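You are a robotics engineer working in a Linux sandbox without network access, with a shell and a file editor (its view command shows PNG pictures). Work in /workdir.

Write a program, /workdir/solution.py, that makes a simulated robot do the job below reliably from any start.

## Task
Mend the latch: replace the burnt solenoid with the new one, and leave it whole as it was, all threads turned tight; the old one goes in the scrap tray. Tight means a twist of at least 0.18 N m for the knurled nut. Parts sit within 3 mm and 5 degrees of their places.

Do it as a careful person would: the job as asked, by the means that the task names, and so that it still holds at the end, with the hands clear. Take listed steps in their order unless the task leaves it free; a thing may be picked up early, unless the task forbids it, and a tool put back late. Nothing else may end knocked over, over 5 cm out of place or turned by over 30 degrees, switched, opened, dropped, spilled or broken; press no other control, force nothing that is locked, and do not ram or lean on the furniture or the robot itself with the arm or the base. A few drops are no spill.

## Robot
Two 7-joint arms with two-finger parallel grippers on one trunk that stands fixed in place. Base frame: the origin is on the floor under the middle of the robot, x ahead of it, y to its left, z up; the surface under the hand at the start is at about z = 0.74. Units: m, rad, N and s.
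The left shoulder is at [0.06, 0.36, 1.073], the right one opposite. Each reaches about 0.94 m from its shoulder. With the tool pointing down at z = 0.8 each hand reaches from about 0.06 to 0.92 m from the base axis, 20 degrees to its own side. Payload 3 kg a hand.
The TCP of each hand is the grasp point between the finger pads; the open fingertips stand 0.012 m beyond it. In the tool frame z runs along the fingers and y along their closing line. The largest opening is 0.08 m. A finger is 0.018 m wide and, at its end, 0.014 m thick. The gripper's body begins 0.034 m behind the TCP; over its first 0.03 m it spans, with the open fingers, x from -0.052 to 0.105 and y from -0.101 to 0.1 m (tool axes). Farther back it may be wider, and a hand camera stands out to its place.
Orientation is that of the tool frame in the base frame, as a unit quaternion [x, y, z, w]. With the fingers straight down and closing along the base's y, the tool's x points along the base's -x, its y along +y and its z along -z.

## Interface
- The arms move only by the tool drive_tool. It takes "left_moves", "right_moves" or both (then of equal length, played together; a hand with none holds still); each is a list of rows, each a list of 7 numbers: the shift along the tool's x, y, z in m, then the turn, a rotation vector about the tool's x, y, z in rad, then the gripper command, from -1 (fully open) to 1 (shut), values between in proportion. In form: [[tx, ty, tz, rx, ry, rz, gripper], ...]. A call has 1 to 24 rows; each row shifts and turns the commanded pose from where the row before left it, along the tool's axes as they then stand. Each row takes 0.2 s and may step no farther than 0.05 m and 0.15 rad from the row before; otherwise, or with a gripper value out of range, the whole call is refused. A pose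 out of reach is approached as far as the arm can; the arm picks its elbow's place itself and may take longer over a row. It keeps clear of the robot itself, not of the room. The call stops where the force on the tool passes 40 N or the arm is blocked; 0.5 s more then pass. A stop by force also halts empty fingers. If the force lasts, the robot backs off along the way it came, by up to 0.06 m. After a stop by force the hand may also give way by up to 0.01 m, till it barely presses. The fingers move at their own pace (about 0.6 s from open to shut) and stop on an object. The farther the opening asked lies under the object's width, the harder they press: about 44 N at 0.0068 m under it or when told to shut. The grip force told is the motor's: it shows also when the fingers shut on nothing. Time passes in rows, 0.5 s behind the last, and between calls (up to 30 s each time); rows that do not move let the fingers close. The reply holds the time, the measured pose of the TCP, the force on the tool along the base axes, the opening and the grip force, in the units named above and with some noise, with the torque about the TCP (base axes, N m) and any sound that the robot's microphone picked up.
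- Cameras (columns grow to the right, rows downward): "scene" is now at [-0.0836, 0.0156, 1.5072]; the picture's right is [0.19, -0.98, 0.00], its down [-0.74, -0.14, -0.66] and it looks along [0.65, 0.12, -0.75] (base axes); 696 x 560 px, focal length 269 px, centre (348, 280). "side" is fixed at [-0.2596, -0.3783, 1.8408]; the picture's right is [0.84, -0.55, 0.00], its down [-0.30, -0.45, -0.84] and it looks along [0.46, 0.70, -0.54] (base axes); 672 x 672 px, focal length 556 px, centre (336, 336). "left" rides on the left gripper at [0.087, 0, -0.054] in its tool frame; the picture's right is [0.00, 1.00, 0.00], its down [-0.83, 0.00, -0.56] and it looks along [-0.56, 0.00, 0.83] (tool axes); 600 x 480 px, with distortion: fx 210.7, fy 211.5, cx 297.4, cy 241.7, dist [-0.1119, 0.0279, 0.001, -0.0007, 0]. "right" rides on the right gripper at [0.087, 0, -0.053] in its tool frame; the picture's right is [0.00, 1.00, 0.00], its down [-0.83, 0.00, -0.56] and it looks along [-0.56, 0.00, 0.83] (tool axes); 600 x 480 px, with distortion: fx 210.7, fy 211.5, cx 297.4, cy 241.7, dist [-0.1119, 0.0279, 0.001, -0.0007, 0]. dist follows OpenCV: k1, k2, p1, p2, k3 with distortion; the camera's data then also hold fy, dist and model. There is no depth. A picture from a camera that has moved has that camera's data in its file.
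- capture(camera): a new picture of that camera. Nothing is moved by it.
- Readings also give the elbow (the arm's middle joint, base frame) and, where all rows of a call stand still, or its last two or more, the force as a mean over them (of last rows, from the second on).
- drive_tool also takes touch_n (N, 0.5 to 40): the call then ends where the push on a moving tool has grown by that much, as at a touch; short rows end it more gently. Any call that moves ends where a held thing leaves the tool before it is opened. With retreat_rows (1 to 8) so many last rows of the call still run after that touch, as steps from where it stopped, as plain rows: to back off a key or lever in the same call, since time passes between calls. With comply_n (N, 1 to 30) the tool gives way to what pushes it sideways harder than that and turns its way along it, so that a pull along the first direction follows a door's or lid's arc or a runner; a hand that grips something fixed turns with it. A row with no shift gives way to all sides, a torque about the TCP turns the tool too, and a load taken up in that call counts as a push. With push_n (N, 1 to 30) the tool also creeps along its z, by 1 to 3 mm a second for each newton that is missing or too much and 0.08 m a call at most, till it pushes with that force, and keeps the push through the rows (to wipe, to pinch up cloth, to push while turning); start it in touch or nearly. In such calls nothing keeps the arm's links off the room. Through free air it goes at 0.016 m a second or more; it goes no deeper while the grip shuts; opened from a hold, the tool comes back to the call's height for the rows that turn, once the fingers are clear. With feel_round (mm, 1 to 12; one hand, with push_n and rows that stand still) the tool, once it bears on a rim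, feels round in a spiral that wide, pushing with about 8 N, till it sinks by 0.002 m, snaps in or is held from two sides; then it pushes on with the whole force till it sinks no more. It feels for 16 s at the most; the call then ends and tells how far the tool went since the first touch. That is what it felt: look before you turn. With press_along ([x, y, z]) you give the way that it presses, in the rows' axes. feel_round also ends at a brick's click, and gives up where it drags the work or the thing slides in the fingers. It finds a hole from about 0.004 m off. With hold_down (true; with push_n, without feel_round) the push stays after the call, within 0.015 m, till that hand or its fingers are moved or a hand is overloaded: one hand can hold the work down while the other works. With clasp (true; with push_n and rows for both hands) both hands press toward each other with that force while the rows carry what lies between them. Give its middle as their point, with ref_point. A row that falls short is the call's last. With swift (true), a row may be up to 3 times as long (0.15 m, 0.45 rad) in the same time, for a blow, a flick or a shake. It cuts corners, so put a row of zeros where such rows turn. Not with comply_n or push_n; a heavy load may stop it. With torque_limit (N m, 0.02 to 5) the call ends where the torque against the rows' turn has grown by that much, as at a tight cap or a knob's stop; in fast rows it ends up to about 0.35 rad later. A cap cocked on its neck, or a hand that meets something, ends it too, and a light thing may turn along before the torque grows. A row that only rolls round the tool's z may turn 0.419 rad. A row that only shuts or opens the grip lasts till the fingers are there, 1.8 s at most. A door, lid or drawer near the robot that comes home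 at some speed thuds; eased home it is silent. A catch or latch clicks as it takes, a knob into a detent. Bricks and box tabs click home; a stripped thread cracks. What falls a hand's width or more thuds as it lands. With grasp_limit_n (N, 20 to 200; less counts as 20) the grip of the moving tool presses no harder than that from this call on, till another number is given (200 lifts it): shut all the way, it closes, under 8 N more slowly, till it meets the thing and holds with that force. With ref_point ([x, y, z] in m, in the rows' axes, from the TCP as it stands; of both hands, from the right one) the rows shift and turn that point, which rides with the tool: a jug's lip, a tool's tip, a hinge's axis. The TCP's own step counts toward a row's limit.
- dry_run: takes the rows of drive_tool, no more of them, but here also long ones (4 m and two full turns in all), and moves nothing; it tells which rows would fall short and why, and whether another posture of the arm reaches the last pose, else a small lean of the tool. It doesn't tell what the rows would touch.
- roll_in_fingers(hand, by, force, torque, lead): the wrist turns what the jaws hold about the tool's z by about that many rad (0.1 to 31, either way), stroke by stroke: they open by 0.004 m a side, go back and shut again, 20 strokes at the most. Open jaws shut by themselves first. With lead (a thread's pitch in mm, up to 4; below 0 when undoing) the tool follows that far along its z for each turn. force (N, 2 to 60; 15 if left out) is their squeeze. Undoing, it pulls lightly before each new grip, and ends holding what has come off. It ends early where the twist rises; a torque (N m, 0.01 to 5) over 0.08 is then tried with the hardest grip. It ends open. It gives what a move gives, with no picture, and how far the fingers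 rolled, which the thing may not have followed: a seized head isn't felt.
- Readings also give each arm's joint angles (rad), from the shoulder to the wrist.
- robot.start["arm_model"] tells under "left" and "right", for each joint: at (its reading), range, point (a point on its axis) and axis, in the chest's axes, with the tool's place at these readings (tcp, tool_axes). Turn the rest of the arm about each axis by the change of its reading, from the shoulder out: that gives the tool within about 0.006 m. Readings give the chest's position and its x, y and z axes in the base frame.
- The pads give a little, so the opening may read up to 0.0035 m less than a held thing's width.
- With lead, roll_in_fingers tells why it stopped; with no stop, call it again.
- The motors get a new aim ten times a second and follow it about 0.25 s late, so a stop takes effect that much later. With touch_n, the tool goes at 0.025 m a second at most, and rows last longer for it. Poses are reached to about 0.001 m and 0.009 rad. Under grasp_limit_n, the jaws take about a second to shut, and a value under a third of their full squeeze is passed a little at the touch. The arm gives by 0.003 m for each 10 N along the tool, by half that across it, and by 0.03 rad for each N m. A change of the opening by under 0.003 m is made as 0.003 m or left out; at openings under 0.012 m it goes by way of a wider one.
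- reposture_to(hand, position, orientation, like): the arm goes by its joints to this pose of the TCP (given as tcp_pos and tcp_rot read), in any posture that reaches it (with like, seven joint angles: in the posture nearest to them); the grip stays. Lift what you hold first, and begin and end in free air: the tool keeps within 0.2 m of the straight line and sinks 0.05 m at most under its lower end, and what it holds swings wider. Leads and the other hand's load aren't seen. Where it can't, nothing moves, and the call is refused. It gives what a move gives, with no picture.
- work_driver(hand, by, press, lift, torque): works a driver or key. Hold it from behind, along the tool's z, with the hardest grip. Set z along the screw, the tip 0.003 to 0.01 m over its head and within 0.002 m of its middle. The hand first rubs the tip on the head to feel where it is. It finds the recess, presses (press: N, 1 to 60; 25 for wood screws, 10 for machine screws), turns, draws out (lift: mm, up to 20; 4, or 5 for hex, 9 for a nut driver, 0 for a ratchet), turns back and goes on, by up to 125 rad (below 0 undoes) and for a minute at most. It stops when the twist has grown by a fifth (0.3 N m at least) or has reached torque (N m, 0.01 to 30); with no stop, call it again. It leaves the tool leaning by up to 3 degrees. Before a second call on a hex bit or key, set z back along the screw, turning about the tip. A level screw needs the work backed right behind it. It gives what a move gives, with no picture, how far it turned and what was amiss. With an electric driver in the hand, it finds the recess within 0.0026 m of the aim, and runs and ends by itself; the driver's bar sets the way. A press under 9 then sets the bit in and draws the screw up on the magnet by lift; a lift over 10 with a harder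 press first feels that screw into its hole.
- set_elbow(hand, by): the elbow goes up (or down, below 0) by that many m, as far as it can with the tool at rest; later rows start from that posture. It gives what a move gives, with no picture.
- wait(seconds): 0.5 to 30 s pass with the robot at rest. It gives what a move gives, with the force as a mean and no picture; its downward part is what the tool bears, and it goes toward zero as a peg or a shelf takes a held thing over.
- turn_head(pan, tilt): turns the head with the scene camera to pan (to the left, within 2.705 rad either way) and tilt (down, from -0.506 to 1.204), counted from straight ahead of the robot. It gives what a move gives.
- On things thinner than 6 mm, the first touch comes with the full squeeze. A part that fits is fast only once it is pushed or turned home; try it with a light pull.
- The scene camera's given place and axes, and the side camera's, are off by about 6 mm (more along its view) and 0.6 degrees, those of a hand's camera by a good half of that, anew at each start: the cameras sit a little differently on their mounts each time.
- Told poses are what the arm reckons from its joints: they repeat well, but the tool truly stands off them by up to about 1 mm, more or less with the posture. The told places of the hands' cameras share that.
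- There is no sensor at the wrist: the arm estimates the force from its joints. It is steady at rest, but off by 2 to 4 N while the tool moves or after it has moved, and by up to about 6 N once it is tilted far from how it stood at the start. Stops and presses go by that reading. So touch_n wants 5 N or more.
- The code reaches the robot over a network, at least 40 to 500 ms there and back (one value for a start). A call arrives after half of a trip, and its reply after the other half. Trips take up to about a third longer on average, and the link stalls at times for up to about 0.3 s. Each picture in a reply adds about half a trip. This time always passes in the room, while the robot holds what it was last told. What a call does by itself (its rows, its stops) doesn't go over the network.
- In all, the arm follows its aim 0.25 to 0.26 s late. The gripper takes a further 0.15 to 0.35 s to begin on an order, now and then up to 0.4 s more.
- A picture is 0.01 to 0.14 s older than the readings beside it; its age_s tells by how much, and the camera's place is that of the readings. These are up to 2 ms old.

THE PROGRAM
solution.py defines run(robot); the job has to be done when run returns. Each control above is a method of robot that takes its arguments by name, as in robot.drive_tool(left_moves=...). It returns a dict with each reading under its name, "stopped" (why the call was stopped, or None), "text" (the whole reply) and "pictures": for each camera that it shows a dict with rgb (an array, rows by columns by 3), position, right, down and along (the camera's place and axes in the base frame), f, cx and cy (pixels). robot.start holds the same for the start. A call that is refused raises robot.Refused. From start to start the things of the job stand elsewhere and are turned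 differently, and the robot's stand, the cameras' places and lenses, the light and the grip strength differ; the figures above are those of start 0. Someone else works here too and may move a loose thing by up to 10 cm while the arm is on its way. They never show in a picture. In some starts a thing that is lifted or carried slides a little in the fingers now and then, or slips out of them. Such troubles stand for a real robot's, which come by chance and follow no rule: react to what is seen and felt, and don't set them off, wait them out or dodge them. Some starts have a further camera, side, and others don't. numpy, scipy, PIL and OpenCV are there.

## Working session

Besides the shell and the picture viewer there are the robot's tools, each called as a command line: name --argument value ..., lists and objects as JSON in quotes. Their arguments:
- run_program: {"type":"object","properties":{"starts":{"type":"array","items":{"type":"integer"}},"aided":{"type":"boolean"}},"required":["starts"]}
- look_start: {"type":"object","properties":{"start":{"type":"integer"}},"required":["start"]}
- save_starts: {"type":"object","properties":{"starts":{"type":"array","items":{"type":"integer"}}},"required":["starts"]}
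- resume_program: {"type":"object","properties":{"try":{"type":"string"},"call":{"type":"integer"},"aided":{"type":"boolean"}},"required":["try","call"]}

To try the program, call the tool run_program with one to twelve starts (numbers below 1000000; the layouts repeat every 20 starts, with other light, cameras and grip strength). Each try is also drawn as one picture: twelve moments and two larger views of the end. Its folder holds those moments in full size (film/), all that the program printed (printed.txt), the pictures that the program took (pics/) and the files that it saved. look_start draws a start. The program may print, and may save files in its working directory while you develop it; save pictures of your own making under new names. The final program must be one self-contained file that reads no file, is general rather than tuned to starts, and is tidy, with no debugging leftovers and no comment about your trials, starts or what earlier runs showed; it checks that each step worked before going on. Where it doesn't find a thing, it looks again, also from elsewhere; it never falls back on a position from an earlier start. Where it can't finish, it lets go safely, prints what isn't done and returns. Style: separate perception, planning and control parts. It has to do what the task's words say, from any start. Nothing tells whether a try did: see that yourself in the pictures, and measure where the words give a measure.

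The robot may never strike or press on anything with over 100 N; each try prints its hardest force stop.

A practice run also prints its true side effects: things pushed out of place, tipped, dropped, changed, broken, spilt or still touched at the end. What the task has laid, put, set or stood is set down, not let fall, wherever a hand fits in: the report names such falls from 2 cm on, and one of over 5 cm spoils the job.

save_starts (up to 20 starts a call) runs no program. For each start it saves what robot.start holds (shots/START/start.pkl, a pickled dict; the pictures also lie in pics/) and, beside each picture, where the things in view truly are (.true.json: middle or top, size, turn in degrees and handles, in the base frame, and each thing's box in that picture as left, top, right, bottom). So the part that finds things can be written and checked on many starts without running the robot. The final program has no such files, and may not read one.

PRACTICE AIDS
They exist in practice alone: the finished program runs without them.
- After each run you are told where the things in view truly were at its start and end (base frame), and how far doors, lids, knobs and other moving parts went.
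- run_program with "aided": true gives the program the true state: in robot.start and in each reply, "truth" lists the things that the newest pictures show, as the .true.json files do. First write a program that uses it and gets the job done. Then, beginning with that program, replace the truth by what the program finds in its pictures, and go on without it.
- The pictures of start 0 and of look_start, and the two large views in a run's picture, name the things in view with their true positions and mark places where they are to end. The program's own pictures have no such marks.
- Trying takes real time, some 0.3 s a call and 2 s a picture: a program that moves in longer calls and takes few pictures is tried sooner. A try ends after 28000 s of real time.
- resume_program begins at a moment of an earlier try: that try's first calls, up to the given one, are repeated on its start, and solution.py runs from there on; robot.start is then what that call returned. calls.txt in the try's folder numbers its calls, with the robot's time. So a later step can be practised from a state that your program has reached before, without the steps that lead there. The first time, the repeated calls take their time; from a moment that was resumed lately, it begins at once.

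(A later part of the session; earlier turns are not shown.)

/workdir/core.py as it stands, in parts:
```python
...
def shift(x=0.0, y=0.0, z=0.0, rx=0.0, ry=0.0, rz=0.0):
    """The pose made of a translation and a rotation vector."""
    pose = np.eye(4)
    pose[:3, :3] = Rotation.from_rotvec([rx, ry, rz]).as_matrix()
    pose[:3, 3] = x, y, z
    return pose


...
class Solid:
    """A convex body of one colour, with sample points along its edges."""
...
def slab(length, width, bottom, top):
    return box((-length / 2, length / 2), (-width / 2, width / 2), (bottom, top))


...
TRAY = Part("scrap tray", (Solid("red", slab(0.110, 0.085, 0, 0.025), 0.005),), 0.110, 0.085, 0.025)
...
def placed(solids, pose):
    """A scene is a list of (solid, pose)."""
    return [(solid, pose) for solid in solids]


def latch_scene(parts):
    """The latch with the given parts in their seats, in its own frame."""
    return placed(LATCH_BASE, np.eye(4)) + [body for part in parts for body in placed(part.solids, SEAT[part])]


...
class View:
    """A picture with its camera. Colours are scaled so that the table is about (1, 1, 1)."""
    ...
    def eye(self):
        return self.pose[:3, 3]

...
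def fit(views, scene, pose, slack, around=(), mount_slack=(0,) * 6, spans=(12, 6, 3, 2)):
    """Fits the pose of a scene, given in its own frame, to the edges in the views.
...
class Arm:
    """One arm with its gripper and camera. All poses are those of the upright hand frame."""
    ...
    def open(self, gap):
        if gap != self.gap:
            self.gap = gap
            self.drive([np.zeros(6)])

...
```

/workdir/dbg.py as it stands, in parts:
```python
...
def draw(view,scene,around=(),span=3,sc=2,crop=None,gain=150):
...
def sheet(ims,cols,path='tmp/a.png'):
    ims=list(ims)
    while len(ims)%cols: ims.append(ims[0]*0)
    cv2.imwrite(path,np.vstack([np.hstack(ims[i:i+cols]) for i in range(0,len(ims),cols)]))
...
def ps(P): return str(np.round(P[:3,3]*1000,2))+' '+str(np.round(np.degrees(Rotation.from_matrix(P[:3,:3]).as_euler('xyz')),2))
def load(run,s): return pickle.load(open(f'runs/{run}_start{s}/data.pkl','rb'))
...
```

```bash
cd /workdir && cut -c1-230 runs/014_start0/log.txt | head -210
```

```text
>> survey
#1 t1.8 drive l 6  [0.3594, 0.3995, 1.0792] [-0.1, -0.2, 0.0] F [2.0, 1.1, 0.2] Tz -0.04 o 0.0799 0.1  
      TRUTH {'solenoi': ([0.657, 0.021, 0.752], -125.0, 0), 'latch c': ([0.548, 0.051, 0.769], -90.0, 0), 'knurled': ([0.548, 0.051, 0.793], -90.0, 0), 'leaflet': ([0.946, -0.013, 0.873], -91.0, 0), 'scrap t': ([0.577, 0.231, 0.75
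#2 capture scene
#3 t3.8 drive r 6  [0.5763, -0.0658, 1.1001] [-0.1, 0.0, 0.0] F [0.8, 2.6, -1.3] Tz 0.12 o 0.0799 0.1  
#4 capture right
     fit dark [549.1, 48.4, 740.0][0.0, 0.0, 90.0] -> [548.2, 47.4, 740.0][0.0, 0.0, 90.1] sup 0.96
#5 t6.4 drive r 9  [0.5477, 0.0471, 0.9] [-0.1, 0.0, 0.0] F [0.6, 2.7, 0.0] Tz 0.07 o 0.0799 0.0  
#6 capture right
#7 t9.4 drive r 12  [0.548, 0.0477, 0.8401] [0.1, -0.1, -179.8] F [0.6, 2.8, -0.4] Tz 0.06 o 0.0799 0.1  
#8 capture right
#9 t11.6 drive r 7  [0.5477, 0.0477, 0.8302] [0.2, -0.3, 90.2] F [-0.5, 1.5, -0.4] Tz 0.01 o 0.0799 0.1  
#10 capture right
     fit dark [548.2, 47.4, 740.0][0.0, 0.0, 90.1] -> [547.1, 51.4, 740.0][0.0, 0.0, 90.0] sup 0.96 mount [2.0, -0.6, -2.0][-0.0, 0.1, 0.3]
#11 t13.3 drive r 1  [0.5478, 0.0476, 0.8301] [0.2, -0.3, 90.2] F [-0.5, 1.4, -0.5] Tz -0.01 o 0.0419 0.1  
#12 t14.1 drive r 1  [0.5474, 0.0516, 0.8172] [0.2, -0.2, 90.2] F [-0.6, 2.7, -0.7] Tz 0.25 o 0.0419 0.1  
#13 t16.1 drive r 6 {'touch_n': 8.0} [0.5471, 0.0515, 0.7965] [0.2, -0.2, 90.2] F [0.2, 3.1, 0.1] Tz 0.22 o 0.0419 0.1  stopped in row 6 (right hand): the force on the tool changed by as much as was asked; the commanded pose now l
#14 t16.9 drive r 1  [0.5469, 0.0515, 0.7985] [0.2, -0.2, 90.2] F [1.7, 1.8, -1.9] Tz -0.17 o 0.0419 0.0  
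     fit dark [547.1, 51.4, 739.5][0.0, 0.0, 90.0] -> [547.1, 51.4, 739.5][0.0, 0.0, 90.0] sup 0.96 mount [2.1, -0.8, -1.6][0.0, 0.1, 0.3]
>> remove_nut
>> locate nut
>> unscrew
#15 t19.8 drive r 8  [0.5474, 0.0518, 0.7988] [-0.1, -0.0, -50.2] F [0.7, 2.7, -0.7] Tz 0.03 o 0.0419 0.1  
#16 t21.4 drive r 1 {'grasp_limit_n': 40} [0.5471, 0.0515, 0.7988] [-0.1, -0.0, -49.8] F [-1.1, 2.7, 0.0] Tz 0.06 o 0.0245 43.4  
#17 t24.4 drive r 12  [0.5477, 0.0514, 0.7997] [0.1, 0.3, -139.3] F [2.8, 2.7, 0.0] Tz -0.07 o 0.0241 44.3  
      TRUTH {'knurled': ([0.548, 0.051, 0.794], 178.0, 0)}
#18 t25.4 drive r 2  [0.5477, 0.0514, 0.7997] [0.0, 0.1, -139.4] F [4.2, 0.8, -6.6] Tz -0.12 o 0.0241 43.8  
      TRUTH {'knurled': ([0.548, 0.051, 0.794], 177.0, 0)}
#19 t26.2 drive r 1  [0.5477, 0.0514, 0.7997] [-0.2, 0.2, -139.4] F [2.2, -0.8, 0.2] Tz -0.1 o 0.0241 43.8  
#20 t27.3 drive r 1  [0.5467, 0.0513, 0.7989] [-0.2, 0.2, -139.9] F [0.7, 1.8, 0.5] Tz -0.01 o 0.0421 0.1  
#21 t30.5 drive r 13  [0.5478, 0.0515, 0.7997] [0.1, 0.2, -50.3] F [0.2, 1.6, -0.9] Tz 0.0 o 0.0421 0.0  
#22 t32.2 drive r 1 {'grasp_limit_n': 40} [0.5468, 0.0517, 0.7996] [0.2, 0.2, -49.9] F [-3.3, 2.2, 1.1] Tz 0.13 o 0.0241 43.6  
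#23 t35.1 drive r 12  [0.5481, 0.0518, 0.8007] [0.1, 0.2, -139.4] F [3.1, 1.4, -0.2] Tz 0.03 o 0.0241 43.6  
      TRUTH {'knurled': ([0.548, 0.051, 0.794], 87.0, 0)}
#24 t36.1 drive r 2  [0.548, 0.0518, 0.8007] [0.3, 0.2, -139.4] F [4.7, 2.9, -5.8] Tz 0.02 o 0.0241 43.9  
#25 t36.9 drive r 1  [0.548, 0.0518, 0.8007] [0.3, 0.2, -139.5] F [3.1, 1.9, -0.2] Tz 0.03 o 0.0241 44.1  
#26 t38.0 drive r 1  [0.5472, 0.0516, 0.7997] [0.1, -0.0, -139.9] F [-0.4, 1.3, -1.0] Tz 0.11 o 0.0421 0.1  
      TRUTH {'knurled': ([0.548, 0.051, 0.794], 86.0, 0)}
#27 t41.3 drive r 13  [0.5473, 0.0516, 0.8008] [0.1, 0.0, -50.1] F [-0.1, 1.7, 0.1] Tz 0.07 o 0.0421 0.0  
#28 t43.0 drive r 1 {'grasp_limit_n': 40} [0.5472, 0.0514, 0.8007] [-0.1, -0.2, -49.9] F [-2.2, 1.3, 0.1] Tz 0.06 o 0.0241 44.3  
#29 t45.9 drive r 12  [0.5479, 0.0514, 0.8018] [0.2, 0.3, -139.5] F [1.2, 2.6, 4.0] Tz 0.09 o 0.0241 43.8  
      TRUTH {'knurled': ([0.548, 0.051, 0.795], -4.0, 0)}
#30 t46.9 drive r 2  [0.5479, 0.0513, 0.8018] [0.2, 0.3, -139.5] F [3.3, 4.3, -2.9] Tz 0.09 o 0.0241 43.9  
#31 t47.7 drive r 1  [0.5479, 0.0513, 0.8018] [0.2, 0.3, -139.7] F [1.6, 2.2, 4.2] Tz 0.08 o 0.0241 43.7  
#32 t48.8 drive r 1  [0.5468, 0.0513, 0.8006] [0.1, -0.0, -139.8] F [0.4, 2.7, -0.1] Tz 0.07 o 0.0421 0.0  
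#33 t52.0 drive r 13  [0.5474, 0.0513, 0.8016] [0.2, 0.2, -50.2] F [0.3, 2.2, -0.7] Tz -0.03 o 0.0421 0.0  
#34 t53.7 drive r 1 {'grasp_limit_n': 40} [0.5473, 0.0513, 0.8016] [0.1, 0.0, -49.9] F [-0.1, 0.8, -1.6] Tz 0.04 o 0.0241 44.0  
#35 t56.6 drive r 12  [0.5478, 0.0516, 0.8026] [0.0, 0.1, -139.4] F [2.6, 1.6, -0.1] Tz -0.08 o 0.0241 43.7  
      TRUTH {'knurled': ([0.548, 0.051, 0.796], -94.0, 0)}
#36 t57.6 drive r 2  [0.5478, 0.0516, 0.8026] [0.0, 0.0, -139.5] F [5.2, 3.8, -7.1] Tz -0.07 o 0.0241 44.0  
#37 t58.4 drive r 1  [0.5478, 0.0516, 0.8026] [0.0, 0.0, -139.5] F [3.6, 1.6, -0.1] Tz -0.07 o 0.0241 44.2  
#38 t59.4 drive r 1  [0.5467, 0.0516, 0.8015] [0.0, 0.1, -139.8] F [0.6, 0.8, 1.3] Tz 0.0 o 0.0421 0.1  
#39 t62.6 drive r 13  [0.5477, 0.0515, 0.8021] [-0.2, 0.1, -50.1] F [0.5, 3.7, -0.2] Tz 0.2 o 0.0421 0.1  
#40 t64.2 drive r 1 {'grasp_limit_n': 40} [0.5472, 0.0514, 0.8016] [-0.0, 0.1, -50.1] F [0.5, 1.6, -1.7] Tz -0.08 o 0.0241 44.7  
#41 t67.3 drive r 12  [0.5479, 0.0515, 0.8026] [0.2, 0.2, -139.3] F [3.1, 3.5, -0.5] Tz -0.01 o 0.0241 43.8  
      TRUTH {'knurled': ([0.548, 0.051, 0.797], 176.0, 0)}
#42 t68.3 drive r 2  [0.5479, 0.0515, 0.8026] [0.2, 0.2, -139.3] F [5.1, 5.2, -7.2] Tz 0.0 o 0.0241 44.7  
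#43 t69.1 drive r 1  [0.5479, 0.0515, 0.8026] [0.2, 0.2, -139.3] F [4.0, 4.0, -1.0] Tz 0.01 o 0.0241 43.8  
#44 t70.1 drive r 1  [0.5468, 0.0512, 0.8017] [0.1, 0.2, -139.8] F [1.3, 3.5, 0.0] Tz 0.15 o 0.0421 0.0  
#45 t73.2 drive r 13  [0.5467, 0.0515, 0.8031] [0.1, 0.3, -50.2] F [1.4, 2.3, -0.7] Tz 0.08 o 0.0421 0.0  
#46 t75.1 drive r 1 {'grasp_limit_n': 40} [0.5469, 0.0518, 0.8031] [0.2, 0.2, -49.9] F [1.1, 0.8, -1.3] Tz -0.06 o 0.0241 43.6  
#47 t78.1 drive r 12  [0.5483, 0.0518, 0.8042] [0.0, 0.1, -139.5] F [2.0, 3.7, -1.0] Tz 0.11 o 0.0241 44.1  
      TRUTH {'knurled': ([0.548, 0.051, 0.797], 86.0, 0)}
#48 t79.1 drive r 2  [0.5483, 0.0518, 0.8043] [-0.1, 0.0, -139.6] F [3.4, 5.0, -6.5] Tz 0.12 o 0.0241 43.9  
#49 t79.8 drive r 1  [0.5483, 0.0518, 0.8042] [0.0, 0.0, -139.6] F [1.9, 2.9, -0.4] Tz 0.12 o 0.0241 43.7  
#50 t80.8 drive r 1  [0.5469, 0.0516, 0.8028] [0.0, 0.0, -139.5] F [0.2, 2.0, -2.6] Tz -0.01 o 0.0421 0.1  
#51 t84.0 drive r 13  [0.5473, 0.0514, 0.8037] [0.2, -0.1, -50.2] F [-1.1, 3.4, -1.7] Tz -0.09 o 0.0421 0.1  
#52 t85.8 drive r 1 {'grasp_limit_n': 40} [0.5468, 0.0516, 0.8035] [0.1, 0.0, -49.9] F [-0.6, 1.9, -1.4] Tz -0.07 o 0.0241 44.2  
#53 t88.8 drive r 12  [0.5483, 0.0518, 0.8044] [0.1, 0.1, -139.7] F [1.3, 1.5, 0.5] Tz 0.03 o 0.0241 43.6  
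      TRUTH {'knurled': ([0.548, 0.051, 0.798], -4.0, 0)}
#54 t89.7 drive r 2  [0.5482, 0.0517, 0.8044] [0.1, 0.2, -139.4] F [3.9, 3.6, -6.5] Tz -0.05 o 0.0241 43.7  
#55 t90.5 drive r 1  [0.5482, 0.0518, 0.8044] [0.1, 0.2, -139.4] F [2.0, 1.3, 0.2] Tz -0.05 o 0.0241 43.6  
#56 t91.7 drive r 1  [0.547, 0.0517, 0.8035] [0.1, 0.2, -139.9] F [0.5, 1.7, -0.6] Tz -0.08 o 0.0421 0.0  
#57 t94.8 drive r 13  [0.5474, 0.0515, 0.8044] [0.1, 0.0, -50.2] F [-0.3, 1.1, -0.2] Tz 0.07 o 0.0421 0.0  
#58 t95.8 drive r 1 {'grasp_limit_n': 40} [0.5471, 0.0517, 0.8041] [0.1, 0.0, -49.9] F [0.5, 0.6, 0.2] Tz 0.06 o 0.0241 43.2  
#59 t98.8 drive r 12  [0.548, 0.0517, 0.8054] [0.1, 0.2, -139.3] F [2.5, 1.9, -1.4] Tz 0.08 o 0.0241 44.1  
      TRUTH {'knurled': ([0.548, 0.051, 0.799], -94.0, 0)}
#60 t99.7 drive r 2  [0.548, 0.0517, 0.8054] [0.1, 0.3, -139.4] F [5.2, 3.9, -8.6] Tz 0.08 o 0.0241 43.7  
#61 t100.5 drive r 1  [0.548, 0.0517, 0.8054] [0.1, 0.3, -139.4] F [3.2, 1.8, -1.9] Tz 0.09 o 0.0241 44.0  
#62 t101.7 drive r 1  [0.547, 0.0514, 0.8043] [0.1, 0.3, -139.8] F [-0.4, 2.5, -0.9] Tz -0.16 o 0.0421 0.1  
#63 t104.8 drive r 13  [0.5473, 0.0512, 0.8052] [-0.1, -0.0, -50.1] F [-1.9, 4.2, -0.6] Tz 0.12 o 0.0421 0.1  
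#64 t106.5 drive r 1 {'grasp_limit_n': 40} [0.5475, 0.0512, 0.8051] [0.1, 0.0, -49.5] F [-2.3, 1.3, 1.5] Tz -0.05 o 0.0241 43.9  
#65 t109.5 drive r 12  [0.5475, 0.0515, 0.8056] [0.0, 0.1, -139.5] F [1.3, 0.3, 1.3] Tz 0.05 o 0.0241 43.9  
      TRUTH {'knurled': ([0.548, 0.051, 0.799], 176.0, 0)}
#66 t110.4 drive r 2  [0.5472, 0.0516, 0.8076] [-0.0, 0.3, -139.8] F [0.2, 1.0, 1.5] Tz -0.12 o 0.0241 43.6  
      TRUTH {'knurled': ([0.548, 0.051, 0.801], 176.0, 0)}
#67 t111.4 drive r 2  [0.5473, 0.0513, 0.8108] [-0.0, 0.3, -139.8] F [0.3, 1.3, 0.7] Tz 0.02 o 0.0241 43.6  
      TRUTH {'knurled': ([0.548, 0.051, 0.804], 176.0, 0)}
#68 t112.4 drive r 2  [0.5471, 0.0519, 0.8169] [-0.0, 0.3, -139.8] F [-0.1, 1.6, -0.4] Tz 0.06 o 0.0241 43.2  
      TRUTH {'knurled': ([0.547, 0.052, 0.811], 176.0, 0)}
     parking_place [547.1, -108.6, 740.0][0.0, 0.0, 90.0]
>> set_down
#69 t118.1 drive r 19  [0.5475, -0.1081, 0.7748] [-0.1, 0.2, 90.3] F [-0.6, 2.7, -0.3] Tz 0.19 o 0.0241 43.1  
      TRUTH {'knurled': ([0.548, -0.108, 0.767], 46.0, 0)}
#70 t119.8 drive r 7 {'touch_n': 8.0} [0.5463, -0.1088, 0.7557] [0.1, -0.1, 90.0] F [2.3, 1.8, 2.9] Tz -0.02 o 0.0241 43.1  stopped in row 6 (right hand): the force on the tool changed by as much as was asked; the commanded pose n
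      TRUTH {'knurled': ([0.547, -0.109, 0.748], 45.0, 0)}
#71 t121.0 drive r 1  [0.5463, -0.1087, 0.7556] [0.0, 0.0, 90.0] F [2.3, 2.0, 2.0] Tz -0.04 o 0.0401 0.0  
#72 t122.0 drive r 2  [0.5469, -0.1087, 0.7837] [0.1, -0.1, 90.1] F [-0.1, 2.3, -1.2] Tz 0.16 o 0.0401 0.0  
>> remove_cover
>> pick cover
>> locate cover
     choose_grasp right [0.0, 0.0, -24.0][0.0, 0.0, 0.0] 0.08 True
#73 t123.2 drive r 1  [0.547, -0.1088, 0.7839] [0.1, -0.1, 90.1] F [-0.3, 2.6, -0.9] Tz 0.17 o 0.0799 0.1  
#74 t125.2 drive r 7  [0.5467, 0.0514, 0.8167] [0.0, 0.0, 90.1] F [-0.2, 0.6, -0.5] Tz 0.03 o 0.0799 0.0  
#75 t126.1 drive r 2  [0.5467, 0.0513, 0.8168] [-0.1, 0.1, 90.0] F [-0.2, 0.5, -0.5] Tz 0.04 o 0.0799 0.0  
#76 t127.1 drive r 2  [0.5477, 0.0516, 0.8161] [0.0, 0.0, 90.1] F [-1.2, 1.9, 0.0] Tz 0.15 o 0.0799 0.1  
#77 t129.4 drive r 9 {'touch_n': 8.0} [0.5476, 0.0517, 0.7766] [-0.1, 0.1, 90.1] F [-0.4, 3.0, -0.4] Tz -0.03 o 0.0799 0.0  
#78 t131.4 drive r 1 {'grasp_limit_n': 35} [0.5474, 0.0517, 0.7766] [-0.1, 0.1, 90.1] F [0.4, 2.8, -0.3] Tz 0.08 o 0.0518 35.0  
#79 t134.0 drive r 10  [0.5473, 0.0517, 0.8209] [0.0, 0.0, 90.1] F [-0.9, 1.7, -1.1] Tz -0.12 o 0.0518 35.4  
      TRUTH {'latch c': ([0.548, 0.051, 0.813], -90.0, 0)}
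     parking_place [667.1, -148.6, 740.0][0.0, 0.0, 90.0]
>> set_down
#80 t138.9 drive r 16  [0.6676, -0.1494, 0.7839] [-0.1, -0.1, 90.1] F [-0.3, 0.9, -0.7] Tz -0.1 o 0.0518 35.0  
      TRUTH {'latch c': ([0.668, -0.15, 0.776], -90.0, 0)}
#81 t140.8 drive r 7 {'touch_n': 8.0} [0.6683, -0.1485, 0.7639] [0.0, 0.0, 90.1] F [-0.8, 2.9, 1.2] Tz 0.13 o 0.0518 35.5  stopped in row 7 (right hand): the force on the tool changed by as much as was asked; the commanded pose no
      TRUTH {'latch c': ([0.669, -0.149, 0.756], -90.0, 0)}
#82 t142.0 drive r 1  [0.6675, -0.1488, 0.764] [0.0, 0.0, 90.1] F [-0.2, 3.2, 1.4] Tz 0.11 o 0.0659 0.1  
      TRUTH {'latch c': ([0.668, -0.15, 0.756], -90.0, 0)}
#83 t143.0 drive r 2  [0.6668, -0.1487, 0.7985] [0.0, 0.0, 90.1] F [-1.3, 2.4, -0.6] Tz -0.02 o 0.0659 0.0  
>> find_pocket
#84 t145.2 drive r 8  [0.5468, 0.0512, 0.84] [-0.1, 0.1, 90.1] F [0.5, 1.9, -1.2] Tz 0.12 o 0.0659 0.0  
#85 capture right
      TRUTH {'burnt s': ([0.548, 0.019, 0.765], -90.0, 0)}
     colour_share burnt solenoid 1.00
     colour_share burnt solenoid 0.00
>> scrap_old
>> pick burnt solenoid
>> locate burnt solenoid
     choose_grasp left [0.0, 0.0, -28.0][0.0, 0.0, 180.0] 0.033 True
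#86 t146.7 drive l 1  [0.3597, 0.3997, 1.0798] [0.0, 0.0, 0.1] F [2.1, 0.8, 1.3] Tz 0.06 o 0.0333 0.0  
#87 t149.8 drive r 13  [0.3598, -0.4007, 1.079] [0.5, 0.0, 0.0] F [0.1, 2.9, -0.8] Tz -0.09 o 0.0659 0.0  
#88 t153.0 drive l 13  [0.5471, 0.013, 0.8123] [-0.2, 0.0, -89.9] F [0.1, 0.9, 0.4] Tz -0.01 o 0.0333 0.2  
#89 t154.0 drive l 2  [0.5474, 0.0132, 0.8122] [-0.2, 0.0, -89.8] F [-0.1, 0.8, 0.1] Tz -0.02 o 0.0333 0.0  
#90 t155.1 drive l 2  [0.547, 0.014, 0.8123] [0.4, 0.1, -90.3] F [1.2, 1.7, 0.5] Tz -0.03 o 0.0333 0.0  
#91 t157.1 drive l 7 {'touch_n': 8.0} [0.5473, 0.0137, 0.7806] [0.4, 0.1, -90.3] F [0.5, 0.6, 1.1] Tz 0.01 o 0.0333 0.0  
#92 t158.1 drive l 1 {'grasp_limit_n': 40} [0.5476, 0.0138, 0.7807] [0.4, 0.2, -90.3] F [1.9, 0.5, 1.2] Tz 0.02 o 0.0232 44.4  
      TRUTH {'burnt s': ([0.548, 0.019, 0.765], -90.0, 1)}
#93 t159.4 drive l 4  [0.5468, 0.0136, 0.797] [0.4, 0.1, -90.3] F [1.5, 1.4, -2.5] Tz -0.11 o 0.0232 43.7  
      TRUTH {'burnt s': ([0.547, 0.019, 0.781], -90.0, 1)}
#94 t163.4 drive l 17  [0.5773, 0.2328, 0.8075] [0.4, -0.0, -63.1] F [-0.3, 0.1, 0.2] Tz 0.09 o 0.0232 44.0  
      TRUTH {'burnt s': ([0.575, 0.237, 0.792], -63.0, 1)}
#95 capture left
     fit red [576.4, 231.7, 740.0][0.0, 0.0, 172.5] -> [581.6, 228.2, 740.0][0.0, 0.0, 176.1] sup 0.51
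     colour_share scrap tray 0.63
     fit red [578.0, 233.3, 740.0][0.0, 0.0, 165.0] -> [581.6, 228.2, 740.0][0.0, 0.0, 176.1] sup 0.51
>> set_down
#96 t164.4 drive l 1  [0.5827, 0.2296, 0.8024] [0.4, -0.0, -59.7] F [1.3, 1.7, 0.5] Tz 0.05 o 0.0232 43.8  
      TRUTH {'burnt s': ([0.58, 0.234, 0.787], -60.0, 1)}
#97 t166.7 drive l 9 {'touch_n': 8.0} [0.583, 0.2287, 0.7717] [0.4, -0.0, -59.7] F [0.7, 0.8, 3.2] Tz -0.05 o 0.0232 44.0  stopped in row 8 (left hand): the force on the tool changed by as much as was asked; the commanded pose now
      TRUTH {'burnt s': ([0.58, 0.233, 0.756], -60.0, 1)}
#98 t167.8 drive l 1  [0.583, 0.2287, 0.7716] [0.4, -0.0, -59.3] F [0.5, -0.1, 2.1] Tz 0.02 o 0.0383 0.0  
      TRUTH {'burnt s': ([0.58, 0.233, 0.756], -59.0, 0)}
#99 t168.8 drive l 2  [0.5829, 0.2288, 0.7982] [0.4, -0.0, -59.3] F [1.3, 0.0, -1.6] Tz -0.02 o 0.0383 0.0  
#100 t170.0 drive l 3  [0.6021, 0.1939, 0.834] [0.3, 0.0, -59.3] F [1.1, 1.0, -0.7] Tz 0.03 o 0.0383 0.1  
#101 capture left
     fit red [581.6, 228.2, 740.0][0.0, 0.0, 176.1] -> [582.6, 227.8, 740.0][0.0, 0.0, 176.2] sup 0.42
     fit red [580.8, 230.1, 740.0][0.0, 0.0, 0.0] -> [582.6, 227.8, 740.0][0.0, 0.0, -3.8] sup 0.42
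!! scrap_old the burnt solenoid does not show in the tray
>> let_go
>> scrap_old
>> pick burnt solenoid
>> locate burnt solenoid
#102 t171.1 drive l 2  [0.6136, 0.1748, 0.8325] [0.4, -0.0, -59.3] F [0.3, 1.8, 1.9] Tz -0.12 o 0.0383 0.0  
#103 capture left
     fit brown [581.6, 228.2, 740.0][0.0, 0.0, 121.1] -> [587.2, 225.6, 740.0][0.0, 0.0, 121.9] sup 0.32
     fit brown [586.7, 226.9, 740.0][0.0, 0.0, 120.0] -> [587.2, 225.6, 740.0][0.0, 0.0, 121.8] sup 0.32
#104 t175.5 drive l 18  [0.5224, 0.2436, 0.8322] [-0.2, 0.4, 165.9] F [2.2, -0.4, 0.2] Tz -0.02 o 0.0383 0.1  
#105 capture left
     fit brown [581.6, 228.2, 740.0][0.0, 0.0, 121.1] -> [578.1, 227.5, 740.0][0.0, 0.0, 122.2] sup 0.48
     fit brown [577.6, 227.7, 740.0][0.0, 0.0, 112.5] -> [578.0, 227.6, 740.0][0.0, 0.0, 122.0] sup 0.45
#106 t178.9 drive l 13  [0.5506, 0.1442, 0.9454] [0.3, -0.2, -93.0] F [1.3, 1.1, 0.1] Tz 0.0 o 0.0383 0.1  
#107 t182.0 drive l 13  [0.5755, 0.0512, 1.0502] [0.1, -0.2, -0.2] F [1.4, 2.2, 0.0] Tz -0.09 o 0.0383 0.1  
#108 capture left
#109 t184.4 drive l 8  [0.6192, 0.183, 0.8288] [0.3, -0.4, -52.8] F [0.7, 0.9, 0.7] Tz -0.01 o 0.0383 0.2  
#110 capture left
     fit brown [581.4, 232.0, 740.0][0.0, 0.0, 127.5] -> [586.2, 236.5, 740.0][0.0, 0.0, 136.3] sup 0.12
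     fit brown [587.2, 227.2, 740.0][0.0, 0.0, 127.5] -> [587.5, 226.2, 740.0][0.0, 0.0, 121.5] sup 0.32
#111 t188.8 drive l 18  [0.5201, 0.2403, 0.8288] [0.2, 0.5, 172.2] F [1.8, 0.9, 0.3] Tz -0.02 o 0.0383 0.1  
#112 capture left
     fit brown [581.4, 232.0, 740.0][0.0, 0.0, 127.5] -> [578.8, 226.4, 740.0][0.0, 0.0, 120.5] sup 0.49
     fit brown [577.2, 226.5, 740.0][0.0, 0.0, 112.5] -> [578.8, 226.4, 740.0][0.0, 0.0, 120.5] sup 0.51
     colour_share burnt solenoid 1.00
     choose_grasp left [0.0, 0.0, -28.0][0.0, 0.0, 180.0] 0.033 True
#113 t190.0 drive l 1  [0.5202, 0.2402, 0.8286] [-0.1, 0.3, 172.3] F [2.3, 0.6, 0.2] Tz 0.0 o 0.0333 0.0  
#114 t194.0 drive l 17  [0.5789, 0.226, 0.7999] [0.5, -0.4, -59.3] F [-0.2, 1.3, 1.1] Tz 0.02 o 0.0333 0.1  
#115 capture left
     fit brown [578.8, 226.4, 740.0][0.0, 0.0, 120.5] -> [586.7, 227.1, 740.0][0.0, 0.0, 121.1] sup 0.36
     fit brown [590.1, 222.0, 740.0][0.0, 0.0, 112.5] -> [586.8, 227.1, 740.0][0.0, 0.0, 120.9] sup 0.37
>> locate burnt solenoid
#116 t195.4 drive l 3  [0.6101, 0.1723, 0.8293] [0.4, -0.3, -59.5] F [1.4, 0.5, 0.2] Tz -0.01 o 0.0333 0.1  
#117 capture left
     fit brown [578.8, 226.4, 740.0][0.0, 0.0, 120.5] -> [585.1, 224.5, 740.0][0.0, 0.0, 121.4] sup 0.20
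     fit brown [586.5, 228.1, 740.0][0.0, 0.0, 112.5] -> [592.7, 228.5, 740.0][0.0, 0.0, 116.0] sup 0.26
#118 t199.8 drive l 18  [0.5188, 0.2422, 0.8291] [0.1, 0.5, 165.5] F [2.4, 0.6, 0.2] Tz -0.1 o 0.0333 0.0  
#119 capture left
     fit brown [578.8, 226.4, 740.0][0.0, 0.0, 120.5] -> [578.1, 227.1, 740.0][0.0, 0.0, 120.9] sup 0.39
     fit brown [577.6, 227.2, 740.0][0.0, 0.0, 112.5] -> [577.9, 227.4, 740.0][0.0, 0.0, 121.5] sup 0.48
#120 t203.3 drive l 13  [0.5484, 0.1432, 0.9439] [0.4, -0.1, -93.4] F [0.1, 1.1, -0.2] Tz -0.11 o 0.0333 0.0  
#121 t206.4 drive l 13  [0.5759, 0.0518, 1.0488] [0.1, -0.5, -0.0] F [0.9, -0.1, -0.4] Tz 0.04 o 0.0333 0.0  
#122 capture left
#123 t208.8 drive l 8  [0.6194, 0.1831, 0.8277] [0.1, -0.1, -52.8] F [0.0, 1.1, 0.2] Tz 0.0 o 0.0333 0.0  
#124 capture left
     fit brown [581.6, 232.2, 740.0][0.0, 0.0, 127.5] -> [586.7, 235.4, 740.0][0.0, 0.0, 140.1] sup 0.12
     fit brown [587.1, 227.5, 740.0][0.0, 0.0, 127.5] -> [587.4, 226.1, 740.0][0.0, 0.0, 121.4] sup 0.31
#125 t213.1 drive l 18  [0.5203, 0.2397, 0.828] [-0.2, 0.2, 172.2] F [2.3, -0.1, 0.1] Tz -0.12 o 0.0333 0.1  
#126 capture left
     fit brown [581.6, 232.2, 740.0][0.0, 0.0, 127.5] -> [578.5, 226.5, 740.0][0.0, 0.0, 120.2] sup 0.44
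     fit brown [577.7, 226.7, 740.0][0.0, 0.0, 112.5] -> [578.5, 226.5, 740.0][0.0, 0.0, 120.0] sup 0.44
#127 t216.5 drive l 13  [0.5503, 0.2298, 0.9476] [0.5, -0.2, -86.1] F [0.9, 1.4, -0.7] Tz -0.14 o 0.0333 0.1  
#128 t219.5 drive l 12  [0.5758, 0.2209, 1.0487] [0.0, -0.5, -0.1] F [0.7, 0.6, -0.7] Tz -0.02 o 0.0333 0.0  
```

View /workdir/runs/014_start0/film.png

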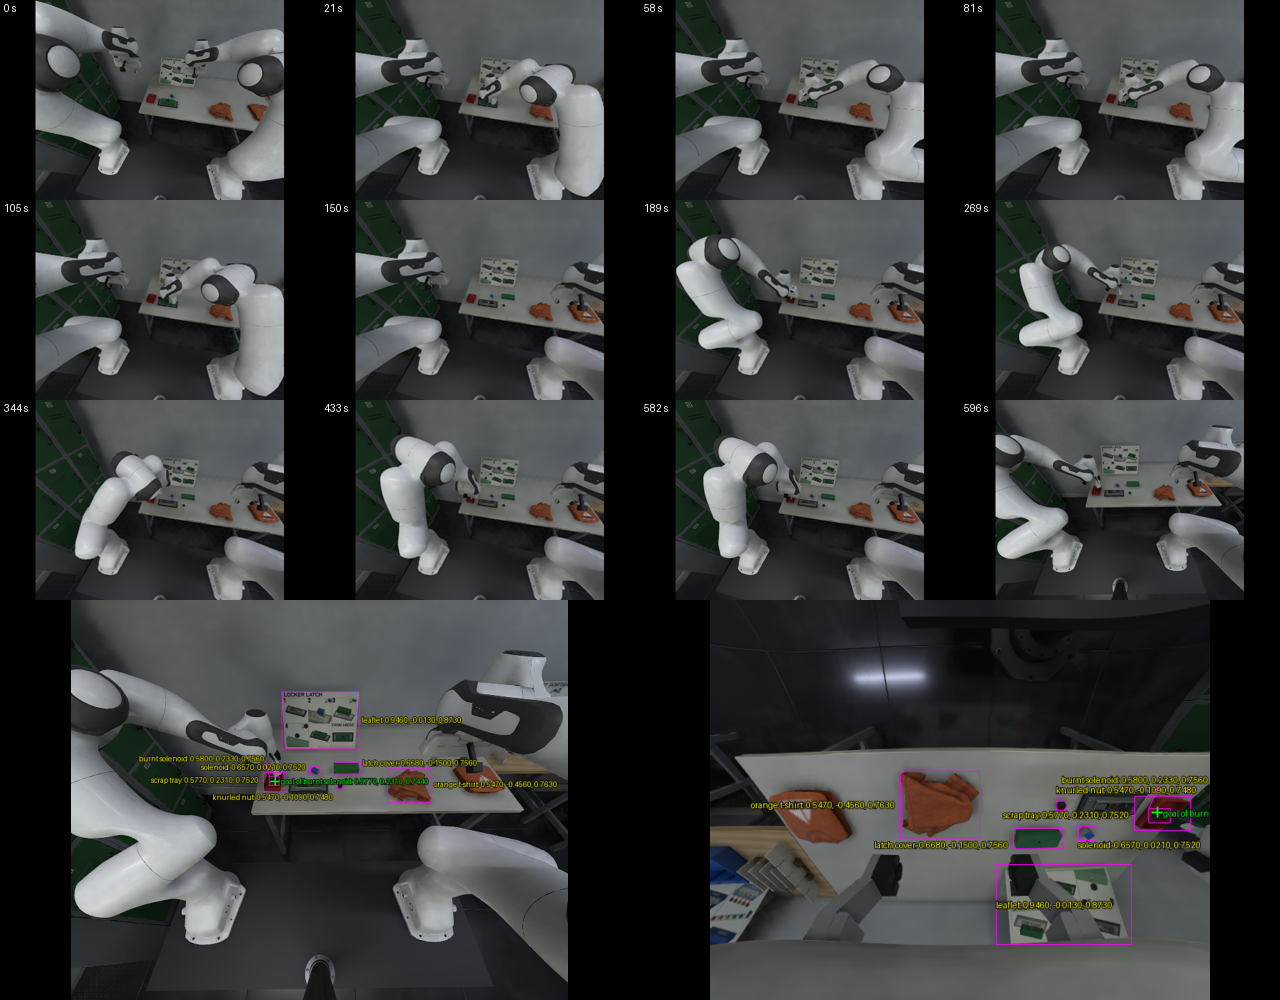

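```bash
cd /workdir && cat >> dbg.py <<'EOF'
def loadlog(run,s):
    return pickle.load(open(f'runs/{run}_start{s}/log.pkl','rb'))
def logview(L,n,mount=np.eye(4)):
    start,log=L; name,k,e=log[n-1]; cam=k['camera']; p=dict(e['pictures'][cam]); p['rgb']=cv2.imdecode(p['png'],1)
    if cam=='scene': return View(p)
    class R: pass
    R.start=start; a=Arm(R,cam)
    op=[x[2][cam+'_opening'] for x in log[:n] if cam+'_opening' in x[2]][-1]
    v=View(p,mount,a.camera_to_hand,op); v.truth={x['name']:x for x in (e.get('truth') or []) if 'centre' in x}; return v
def pp(xyz,rpy): 
    P=shift(*(np.array(xyz)/1000)); P[:3,:3]=Rotation.from_euler('xyz',rpy,degrees=True).as_matrix(); return P
EOF
cat > t8.py <<'EOF'
from dbg import *
L=loadlog('014',0)
ims=[]
for n,P in ((95,pp([581.6,228.2,740],[0,0,176.1])),(101,pp([582.6,227.8,740],[0,0,176.2]))):
    v=logview(L,n); ims.append(draw(v,placed(TRAY.solids,P),crop=(130,100,470,420)))
sheet(ims,2)
for i,(name,k,e) in enumerate(L[1]):
    if 'left_joint angles' in e and i%12==0: print(i,e['left_joint angles'],e['left_elbow'],e['right_joint angles'],e['right_elbow'])
EOF
python3 t8.py; grep -n -B3 "fell short" runs/014_start0/log.txt | cut -c1-200
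```

```text
0 [-0.075, -0.822, -0.051, 2.763, -0.038, 1.194, -0.096] [-0.1149, 0.3508, 1.349] [0.297, 0.389, 0.073, 1.702, -0.033, 1.054, 0.38] [0.2458, -0.2971, 1.334]
12 [-0.075, -0.815, -0.051, 2.759, -0.038, 1.199, -0.096] [-0.1129, 0.351, 1.35] [0.321, 0.721, 0.396, 1.843, -0.421, 0.66, -0.609] [0.3019, -0.246, 1.2601]
24 [-0.075, -0.815, -0.051, 2.759, -0.038, 1.199, -0.094] [-0.113, 0.351, 1.3499] [0.009, 0.867, 0.756, 1.808, -0.82, 0.806, -2.658] [0.3391, -0.301, 1.2321]
36 [-0.075, -0.815, -0.051, 2.759, -0.038, 1.199, -0.094] [-0.113, 0.3509, 1.35] [-0.012, 0.88, 0.784, 1.805, -0.834, 0.824, -2.653] [0.341, -0.3049, 1.2291]
48 [-0.075, -0.815, -0.051, 2.759, -0.038, 1.199, -0.094] [-0.113, 0.3512, 1.3501] [-0.012, 0.876, 0.784, 1.805, -0.829, 0.826, -2.655] [0.3409, -0.305, 1.23]
60 [-0.075, -0.815, -0.051, 2.759, -0.038, 1.199, -0.094] [-0.113, 0.351, 1.3501] [-0.021, 0.878, 0.794, 1.808, -0.845, 0.827, -2.649] [0.341, -0.3069, 1.2299]
72 [-0.075, -0.815, -0.051, 2.759, -0.038, 1.199, -0.094] [-0.1131, 0.3509, 1.3499] [0.04, 0.564, 0.394, 2.185, -0.469, 0.471, -0.77] [0.2921, -0.3191, 1.2989]
96 [0.173, 0.531, 0.063, 2.231, -0.098, 0.379, -0.726] [0.2869, 0.3149, 1.304] [-0.281, -0.819, 0.129, 2.758, 0.103, 1.204, -0.232] [-0.105, -0.301, 1.3491]
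108 [-0.045, 0.518, 0.346, 2.077, -0.309, 0.588, -0.405] [0.285, 0.3419, 1.309] [-0.281, -0.819, 0.129, 2.756, 0.103, 1.204, -0.232] [-0.105, -0.301, 1.3491]
120 [-0.051, 0.213, 0.63, 1.902, -0.15, 1.063, 0.641] [0.1939, 0.318, 1.368] [-0.281, -0.819, 0.127, 2.758, 0.103, 1.204, -0.232] [-0.105, -0.301, 1.3491]
144 [-1.038, 0.794, 1.199, 2.384, -1.162, 0.808, -2.244] [0.2509, 0.5331, 1.2731] [-0.279, -0.819, 0.127, 2.758, 0.103, 1.204, -0.23] [-0.105, -0.3023, 1.3491]
168 [-1.974, -0.719, 2.283, 2.189, 0.946, 0.661, -1.421] [0.2151, 0.1561, 1.2748] [-0.279, -0.819, 0.126, 2.758, 0.101, 1.204, -0.23] [-0.105, -0.3023, 1.3491]
192 [-2.255, -0.328, 2.573, 2.473, 0.44, 0.417, -3.459] [0.2, 0.258, 1.35] [-0.278, -0.819, 0.126, 2.758, 0.101, 1.204, -0.229] [-0.105, -0.3023, 1.3491]
276 [-1.972, -0.709, 2.278, 2.192, 0.925, 0.668, -1.401] [0.2139, 0.158, 1.278] [-0.274, -0.819, 0.122, 2.758, 0.099, 1.204, -0.227] [-0.105, -0.303, 1.3491]
288 [-2.103, -0.663, 2.391, 2.162, 0.799, 0.621, -1.323] [0.231, 0.1801, 1.2848] [-0.274, -0.817, 0.122, 2.758, 0.099, 1.204, -0.227] [-0.105, -0.303, 1.3491]
300 [-1.721, -0.264, 2.129, 2.244, 0.312, 0.782, -1.412] [0.148, 0.247, 1.367] [-0.274, -0.817, 0.122, 2.758, 0.098, 1.204, -0.227] [-0.105, -0.303, 1.3491]
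312 [-2.213, -0.339, 2.532, 2.457, 0.461, 0.44, -3.346] [0.1991, 0.253, 1.349] [-0.274, -0.819, 0.122, 2.758, 0.098, 1.204, -0.227] [-0.105, -0.303, 1.3491]
336 [-2.417, 1.075, 2.44, 2.719, -0.613, 1.415, 0.454] [-0.0912, 0.564, 1.2791] [-0.272, -0.817, 0.12, 2.758, 0.098, 1.204, -0.225] [-0.105, -0.3039, 1.3489]
440-     fit brown [582.0, 231.2, 740.0][0.0, 0.0, 127.5] -> [587.5, 232.5, 740.0][0.0, 0.0, 118.8] sup 0.21
441-     fit brown [587.4, 226.9, 740.0][0.0, 0.0, 120.0] -> [590.3, 227.8, 740.0][0.0, 0.0, 118.6] sup 0.38
442-#242 t422.6 drive l 18  [0.5204, 0.2386, 0.821] [0.1, 0.4, 172.5] F [1.7, -0.8, 0.0] Tz 0.03 o 0.0333 0.1  
443:!! locate the left hand did not arrive (it fell short)
444:!! pick the left hand did not arrive (it fell short)
445:!! scrap_old the left hand did not arrive (it fell short)
```

View /workdir/tmp/a.png

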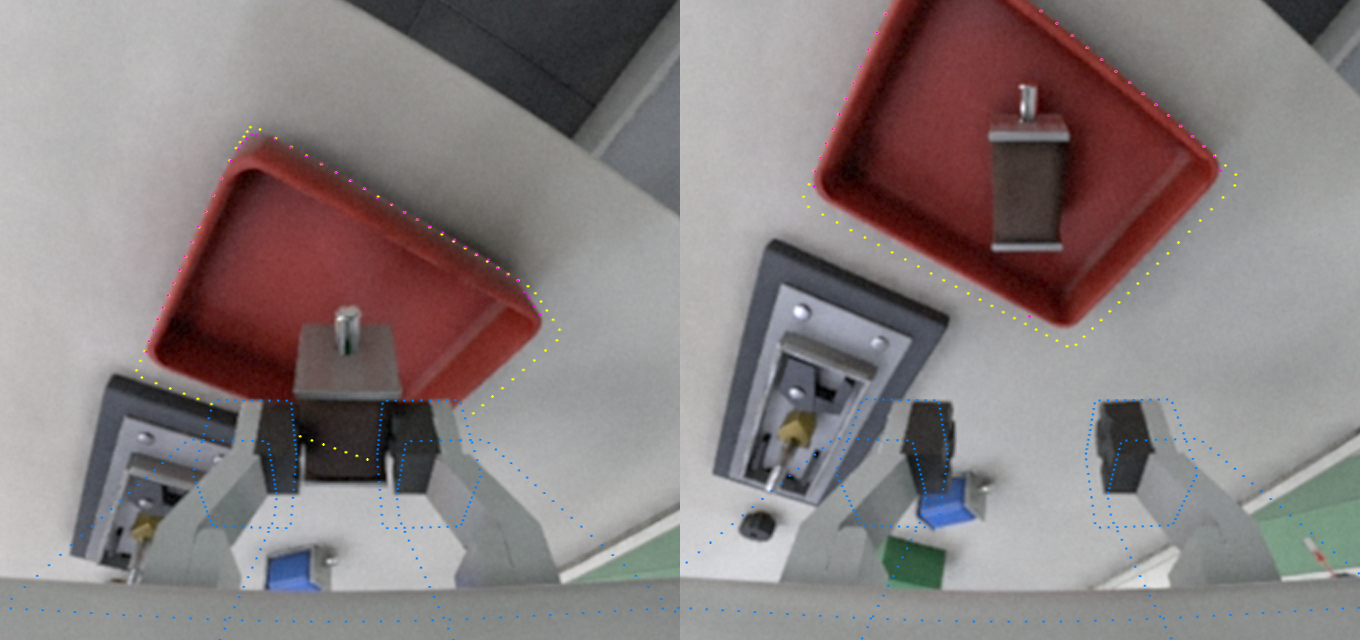

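```bash
cd /workdir && cat > t9.py <<'EOF'
from dbg import *
L=loadlog('014',0)
print([x for x in L[0]['truth'] if 'tray' in x['name']])
for s in ('left','right'): print([j['range'] for j in L[0]['arm_model'][s]['joints']] if 'joints' in L[0]['arm_model'][s] else L[0]['arm_model'][s])
latch=pp([547.1,51.4,739.5],[0,0,90])
ns=[101,103,105,108,110,112,122]
vs=[logview(L,n) for n in ns]
f=fit(vs,latch_scene(set()),latch,(0,)*6,(),(0.003,0.003,0.008,0.007,0.007,0.007),(12,8,4,2,2))
print(ps(f.mount),f.support)
T=pp([577,231,740],[0,0,-4])
best=[]
for l in np.arange(0.098,0.113,0.002):
  for w in np.arange(0.074,0.087,0.002):
    for h in (0.021,0.023,0.025):
        S=Solid('red',slab(l,w,0,h),0.005)
        g=fit(vs,[(S,np.eye(4))],T,(0.003,0.003,0,0,0,0.03),(),spans=(4,2))
        best.append((g.support,l,w,h,ps(g.pose)))
for b in sorted(best,reverse=True)[:8]: print(b)
_,l,w,h,_=max(best)
sheet([draw(v,[(Solid('red',slab(l,w,0,h),0.005),T)],sc=1) for v in vs[:4]],2)
EOF
python3 t9.py
```

```text
[{'name': 'scrap tray', 'top': [0.577, 0.231, 0.744], 'size': [0.104, 0.079], 'yaw': -4.0}, {'name': 'scrap tray', 'centre': [0.577, 0.231, 0.752], 'size': [0.11, 0.085, 0.025], 'yaw': -4.0, 'tilt': 0, 'foot_top_z': [0.74, 0.765]}]
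{'at': [-0.02932, -0.19391, -0.00227, 2.24729, -0.00017, 1.08821, -0.03072], 'range': [[-2.86234, 2.86234], [-1.72788, 1.72788], [-2.86234, 2.86234], [0.10472, 3.03687], [-2.86234, 2.86234], [-0.57596, 3.12414], [-3.64774, 2.07694]], 'point': [[0.06, 0.36, 0.0], [0.06, 0.36, 0.0], [-0.0009, 0.3582, 0.3101], [0.08, 0.3608, 0.326], [0.4583, 0.3727, 0.2209], [0.4583, 0.3727, 0.2209], [0.5462, 0.3754, 0.1139]], 'axis': [[0.0, 0.0, -1.0], [-0.0294, 0.9996, 0.0], [0.1927, 0.0057, -0.9812], [-0.0316, 0.9995, -0.0004], [-0.8854, -0.0278, 0.464], [-0.0315, 0.9995, -0.0003], [0.0, 0.0003, 1.0]], 'slides': [False, False, False, False, False, False, False], 'tcp': [0.5462, 0.3754, 0.0139], 'tool_axes': [[-1.0, -0.0008, 0.0], [-0.0008, 1.0, -0.0003], [0.0, -0.0003, -1.0]]}
{'at': [0.29688, 0.38868, 0.0733, 1.70205, -0.03281, 1.05348, 0.38013], 'range': [[-2.86234, 2.86234], [-1.72788, 1.72788], [-2.86234, 2.86234], [0.10472, 3.03687], [-2.86234, 2.86234], [-0.57596, 3.12414], [-3.64774, 2.07694]], 'point': [[0.06, -0.36, 0.0], [0.06, -0.36, 0.0], [0.1745, -0.325, 0.2924], [0.2456, -0.2969, 0.2612], [0.5941, -0.1603, 0.1425], [0.5941, -0.1603, 0.1425], [0.6757, -0.1277, 0.0353]], 'axis': [[0.0, 0.0, 1.0], [-0.2925, 0.9563, 0.0], [0.3625, 0.1109, 0.9254], [-0.3565, 0.9339, 0.0278], [0.8063, 0.3226, -0.4958], [-0.3718, 0.9283, -0.0007], [-0.0011, -0.0012, -1.0]], 'slides': [False, False, False, False, False, False, False], 'tcp': [0.6756, -0.1279, -0.0647], 'tool_axes': [[-1.0, -0.0008, 0.0011], [-0.0008, 1.0, -0.0012], [-0.0011, -0.0012, -1.0]]}
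[-1.54 -2.44 -8.98] [-0.67 -0.17  0.21] 0.8905923344947735
(np.float64(0.6733576642335767), np.float64(0.11200000000000002), np.float64(0.08), 0.021, '[577.28 234.39 740.  ] [ 0.    0.   -4.05]')
(np.float64(0.6666666666666666), np.float64(0.11200000000000002), np.float64(0.08600000000000001), 0.023, '[577.1  231.52 740.  ] [ 0.    0.   -4.09]')
(np.float64(0.663003663003663), np.float64(0.11200000000000002), np.float64(0.082), 0.021, '[577.22 233.65 740.  ] [ 0.    0.   -4.05]')
(np.float64(0.6094890510948905), np.float64(0.11200000000000002), np.float64(0.08), 0.023, '[577.2  232.97 740.  ] [ 0.    0.   -4.12]')
(np.float64(0.5985401459854015), np.float64(0.11000000000000001), np.float64(0.084), 0.025, '[576.94 232.07 740.  ] [ 0.   0.  -4.1]')
(np.float64(0.5915750915750916), np.float64(0.11200000000000002), np.float64(0.084), 0.023, '[577.04 230.67 740.  ] [ 0.    0.   -4.23]')
(np.float64(0.5913978494623656), np.float64(0.11000000000000001), np.float64(0.08600000000000001), 0.023, '[577.06 231.52 740.  ] [ 0.    0.   -4.06]')
(np.float64(0.590339892665474), np.float64(0.11200000000000002), np.float64(0.08600000000000001), 0.021, '[577.   230.59 740.  ] [ 0.    0.   -4.16]')
```

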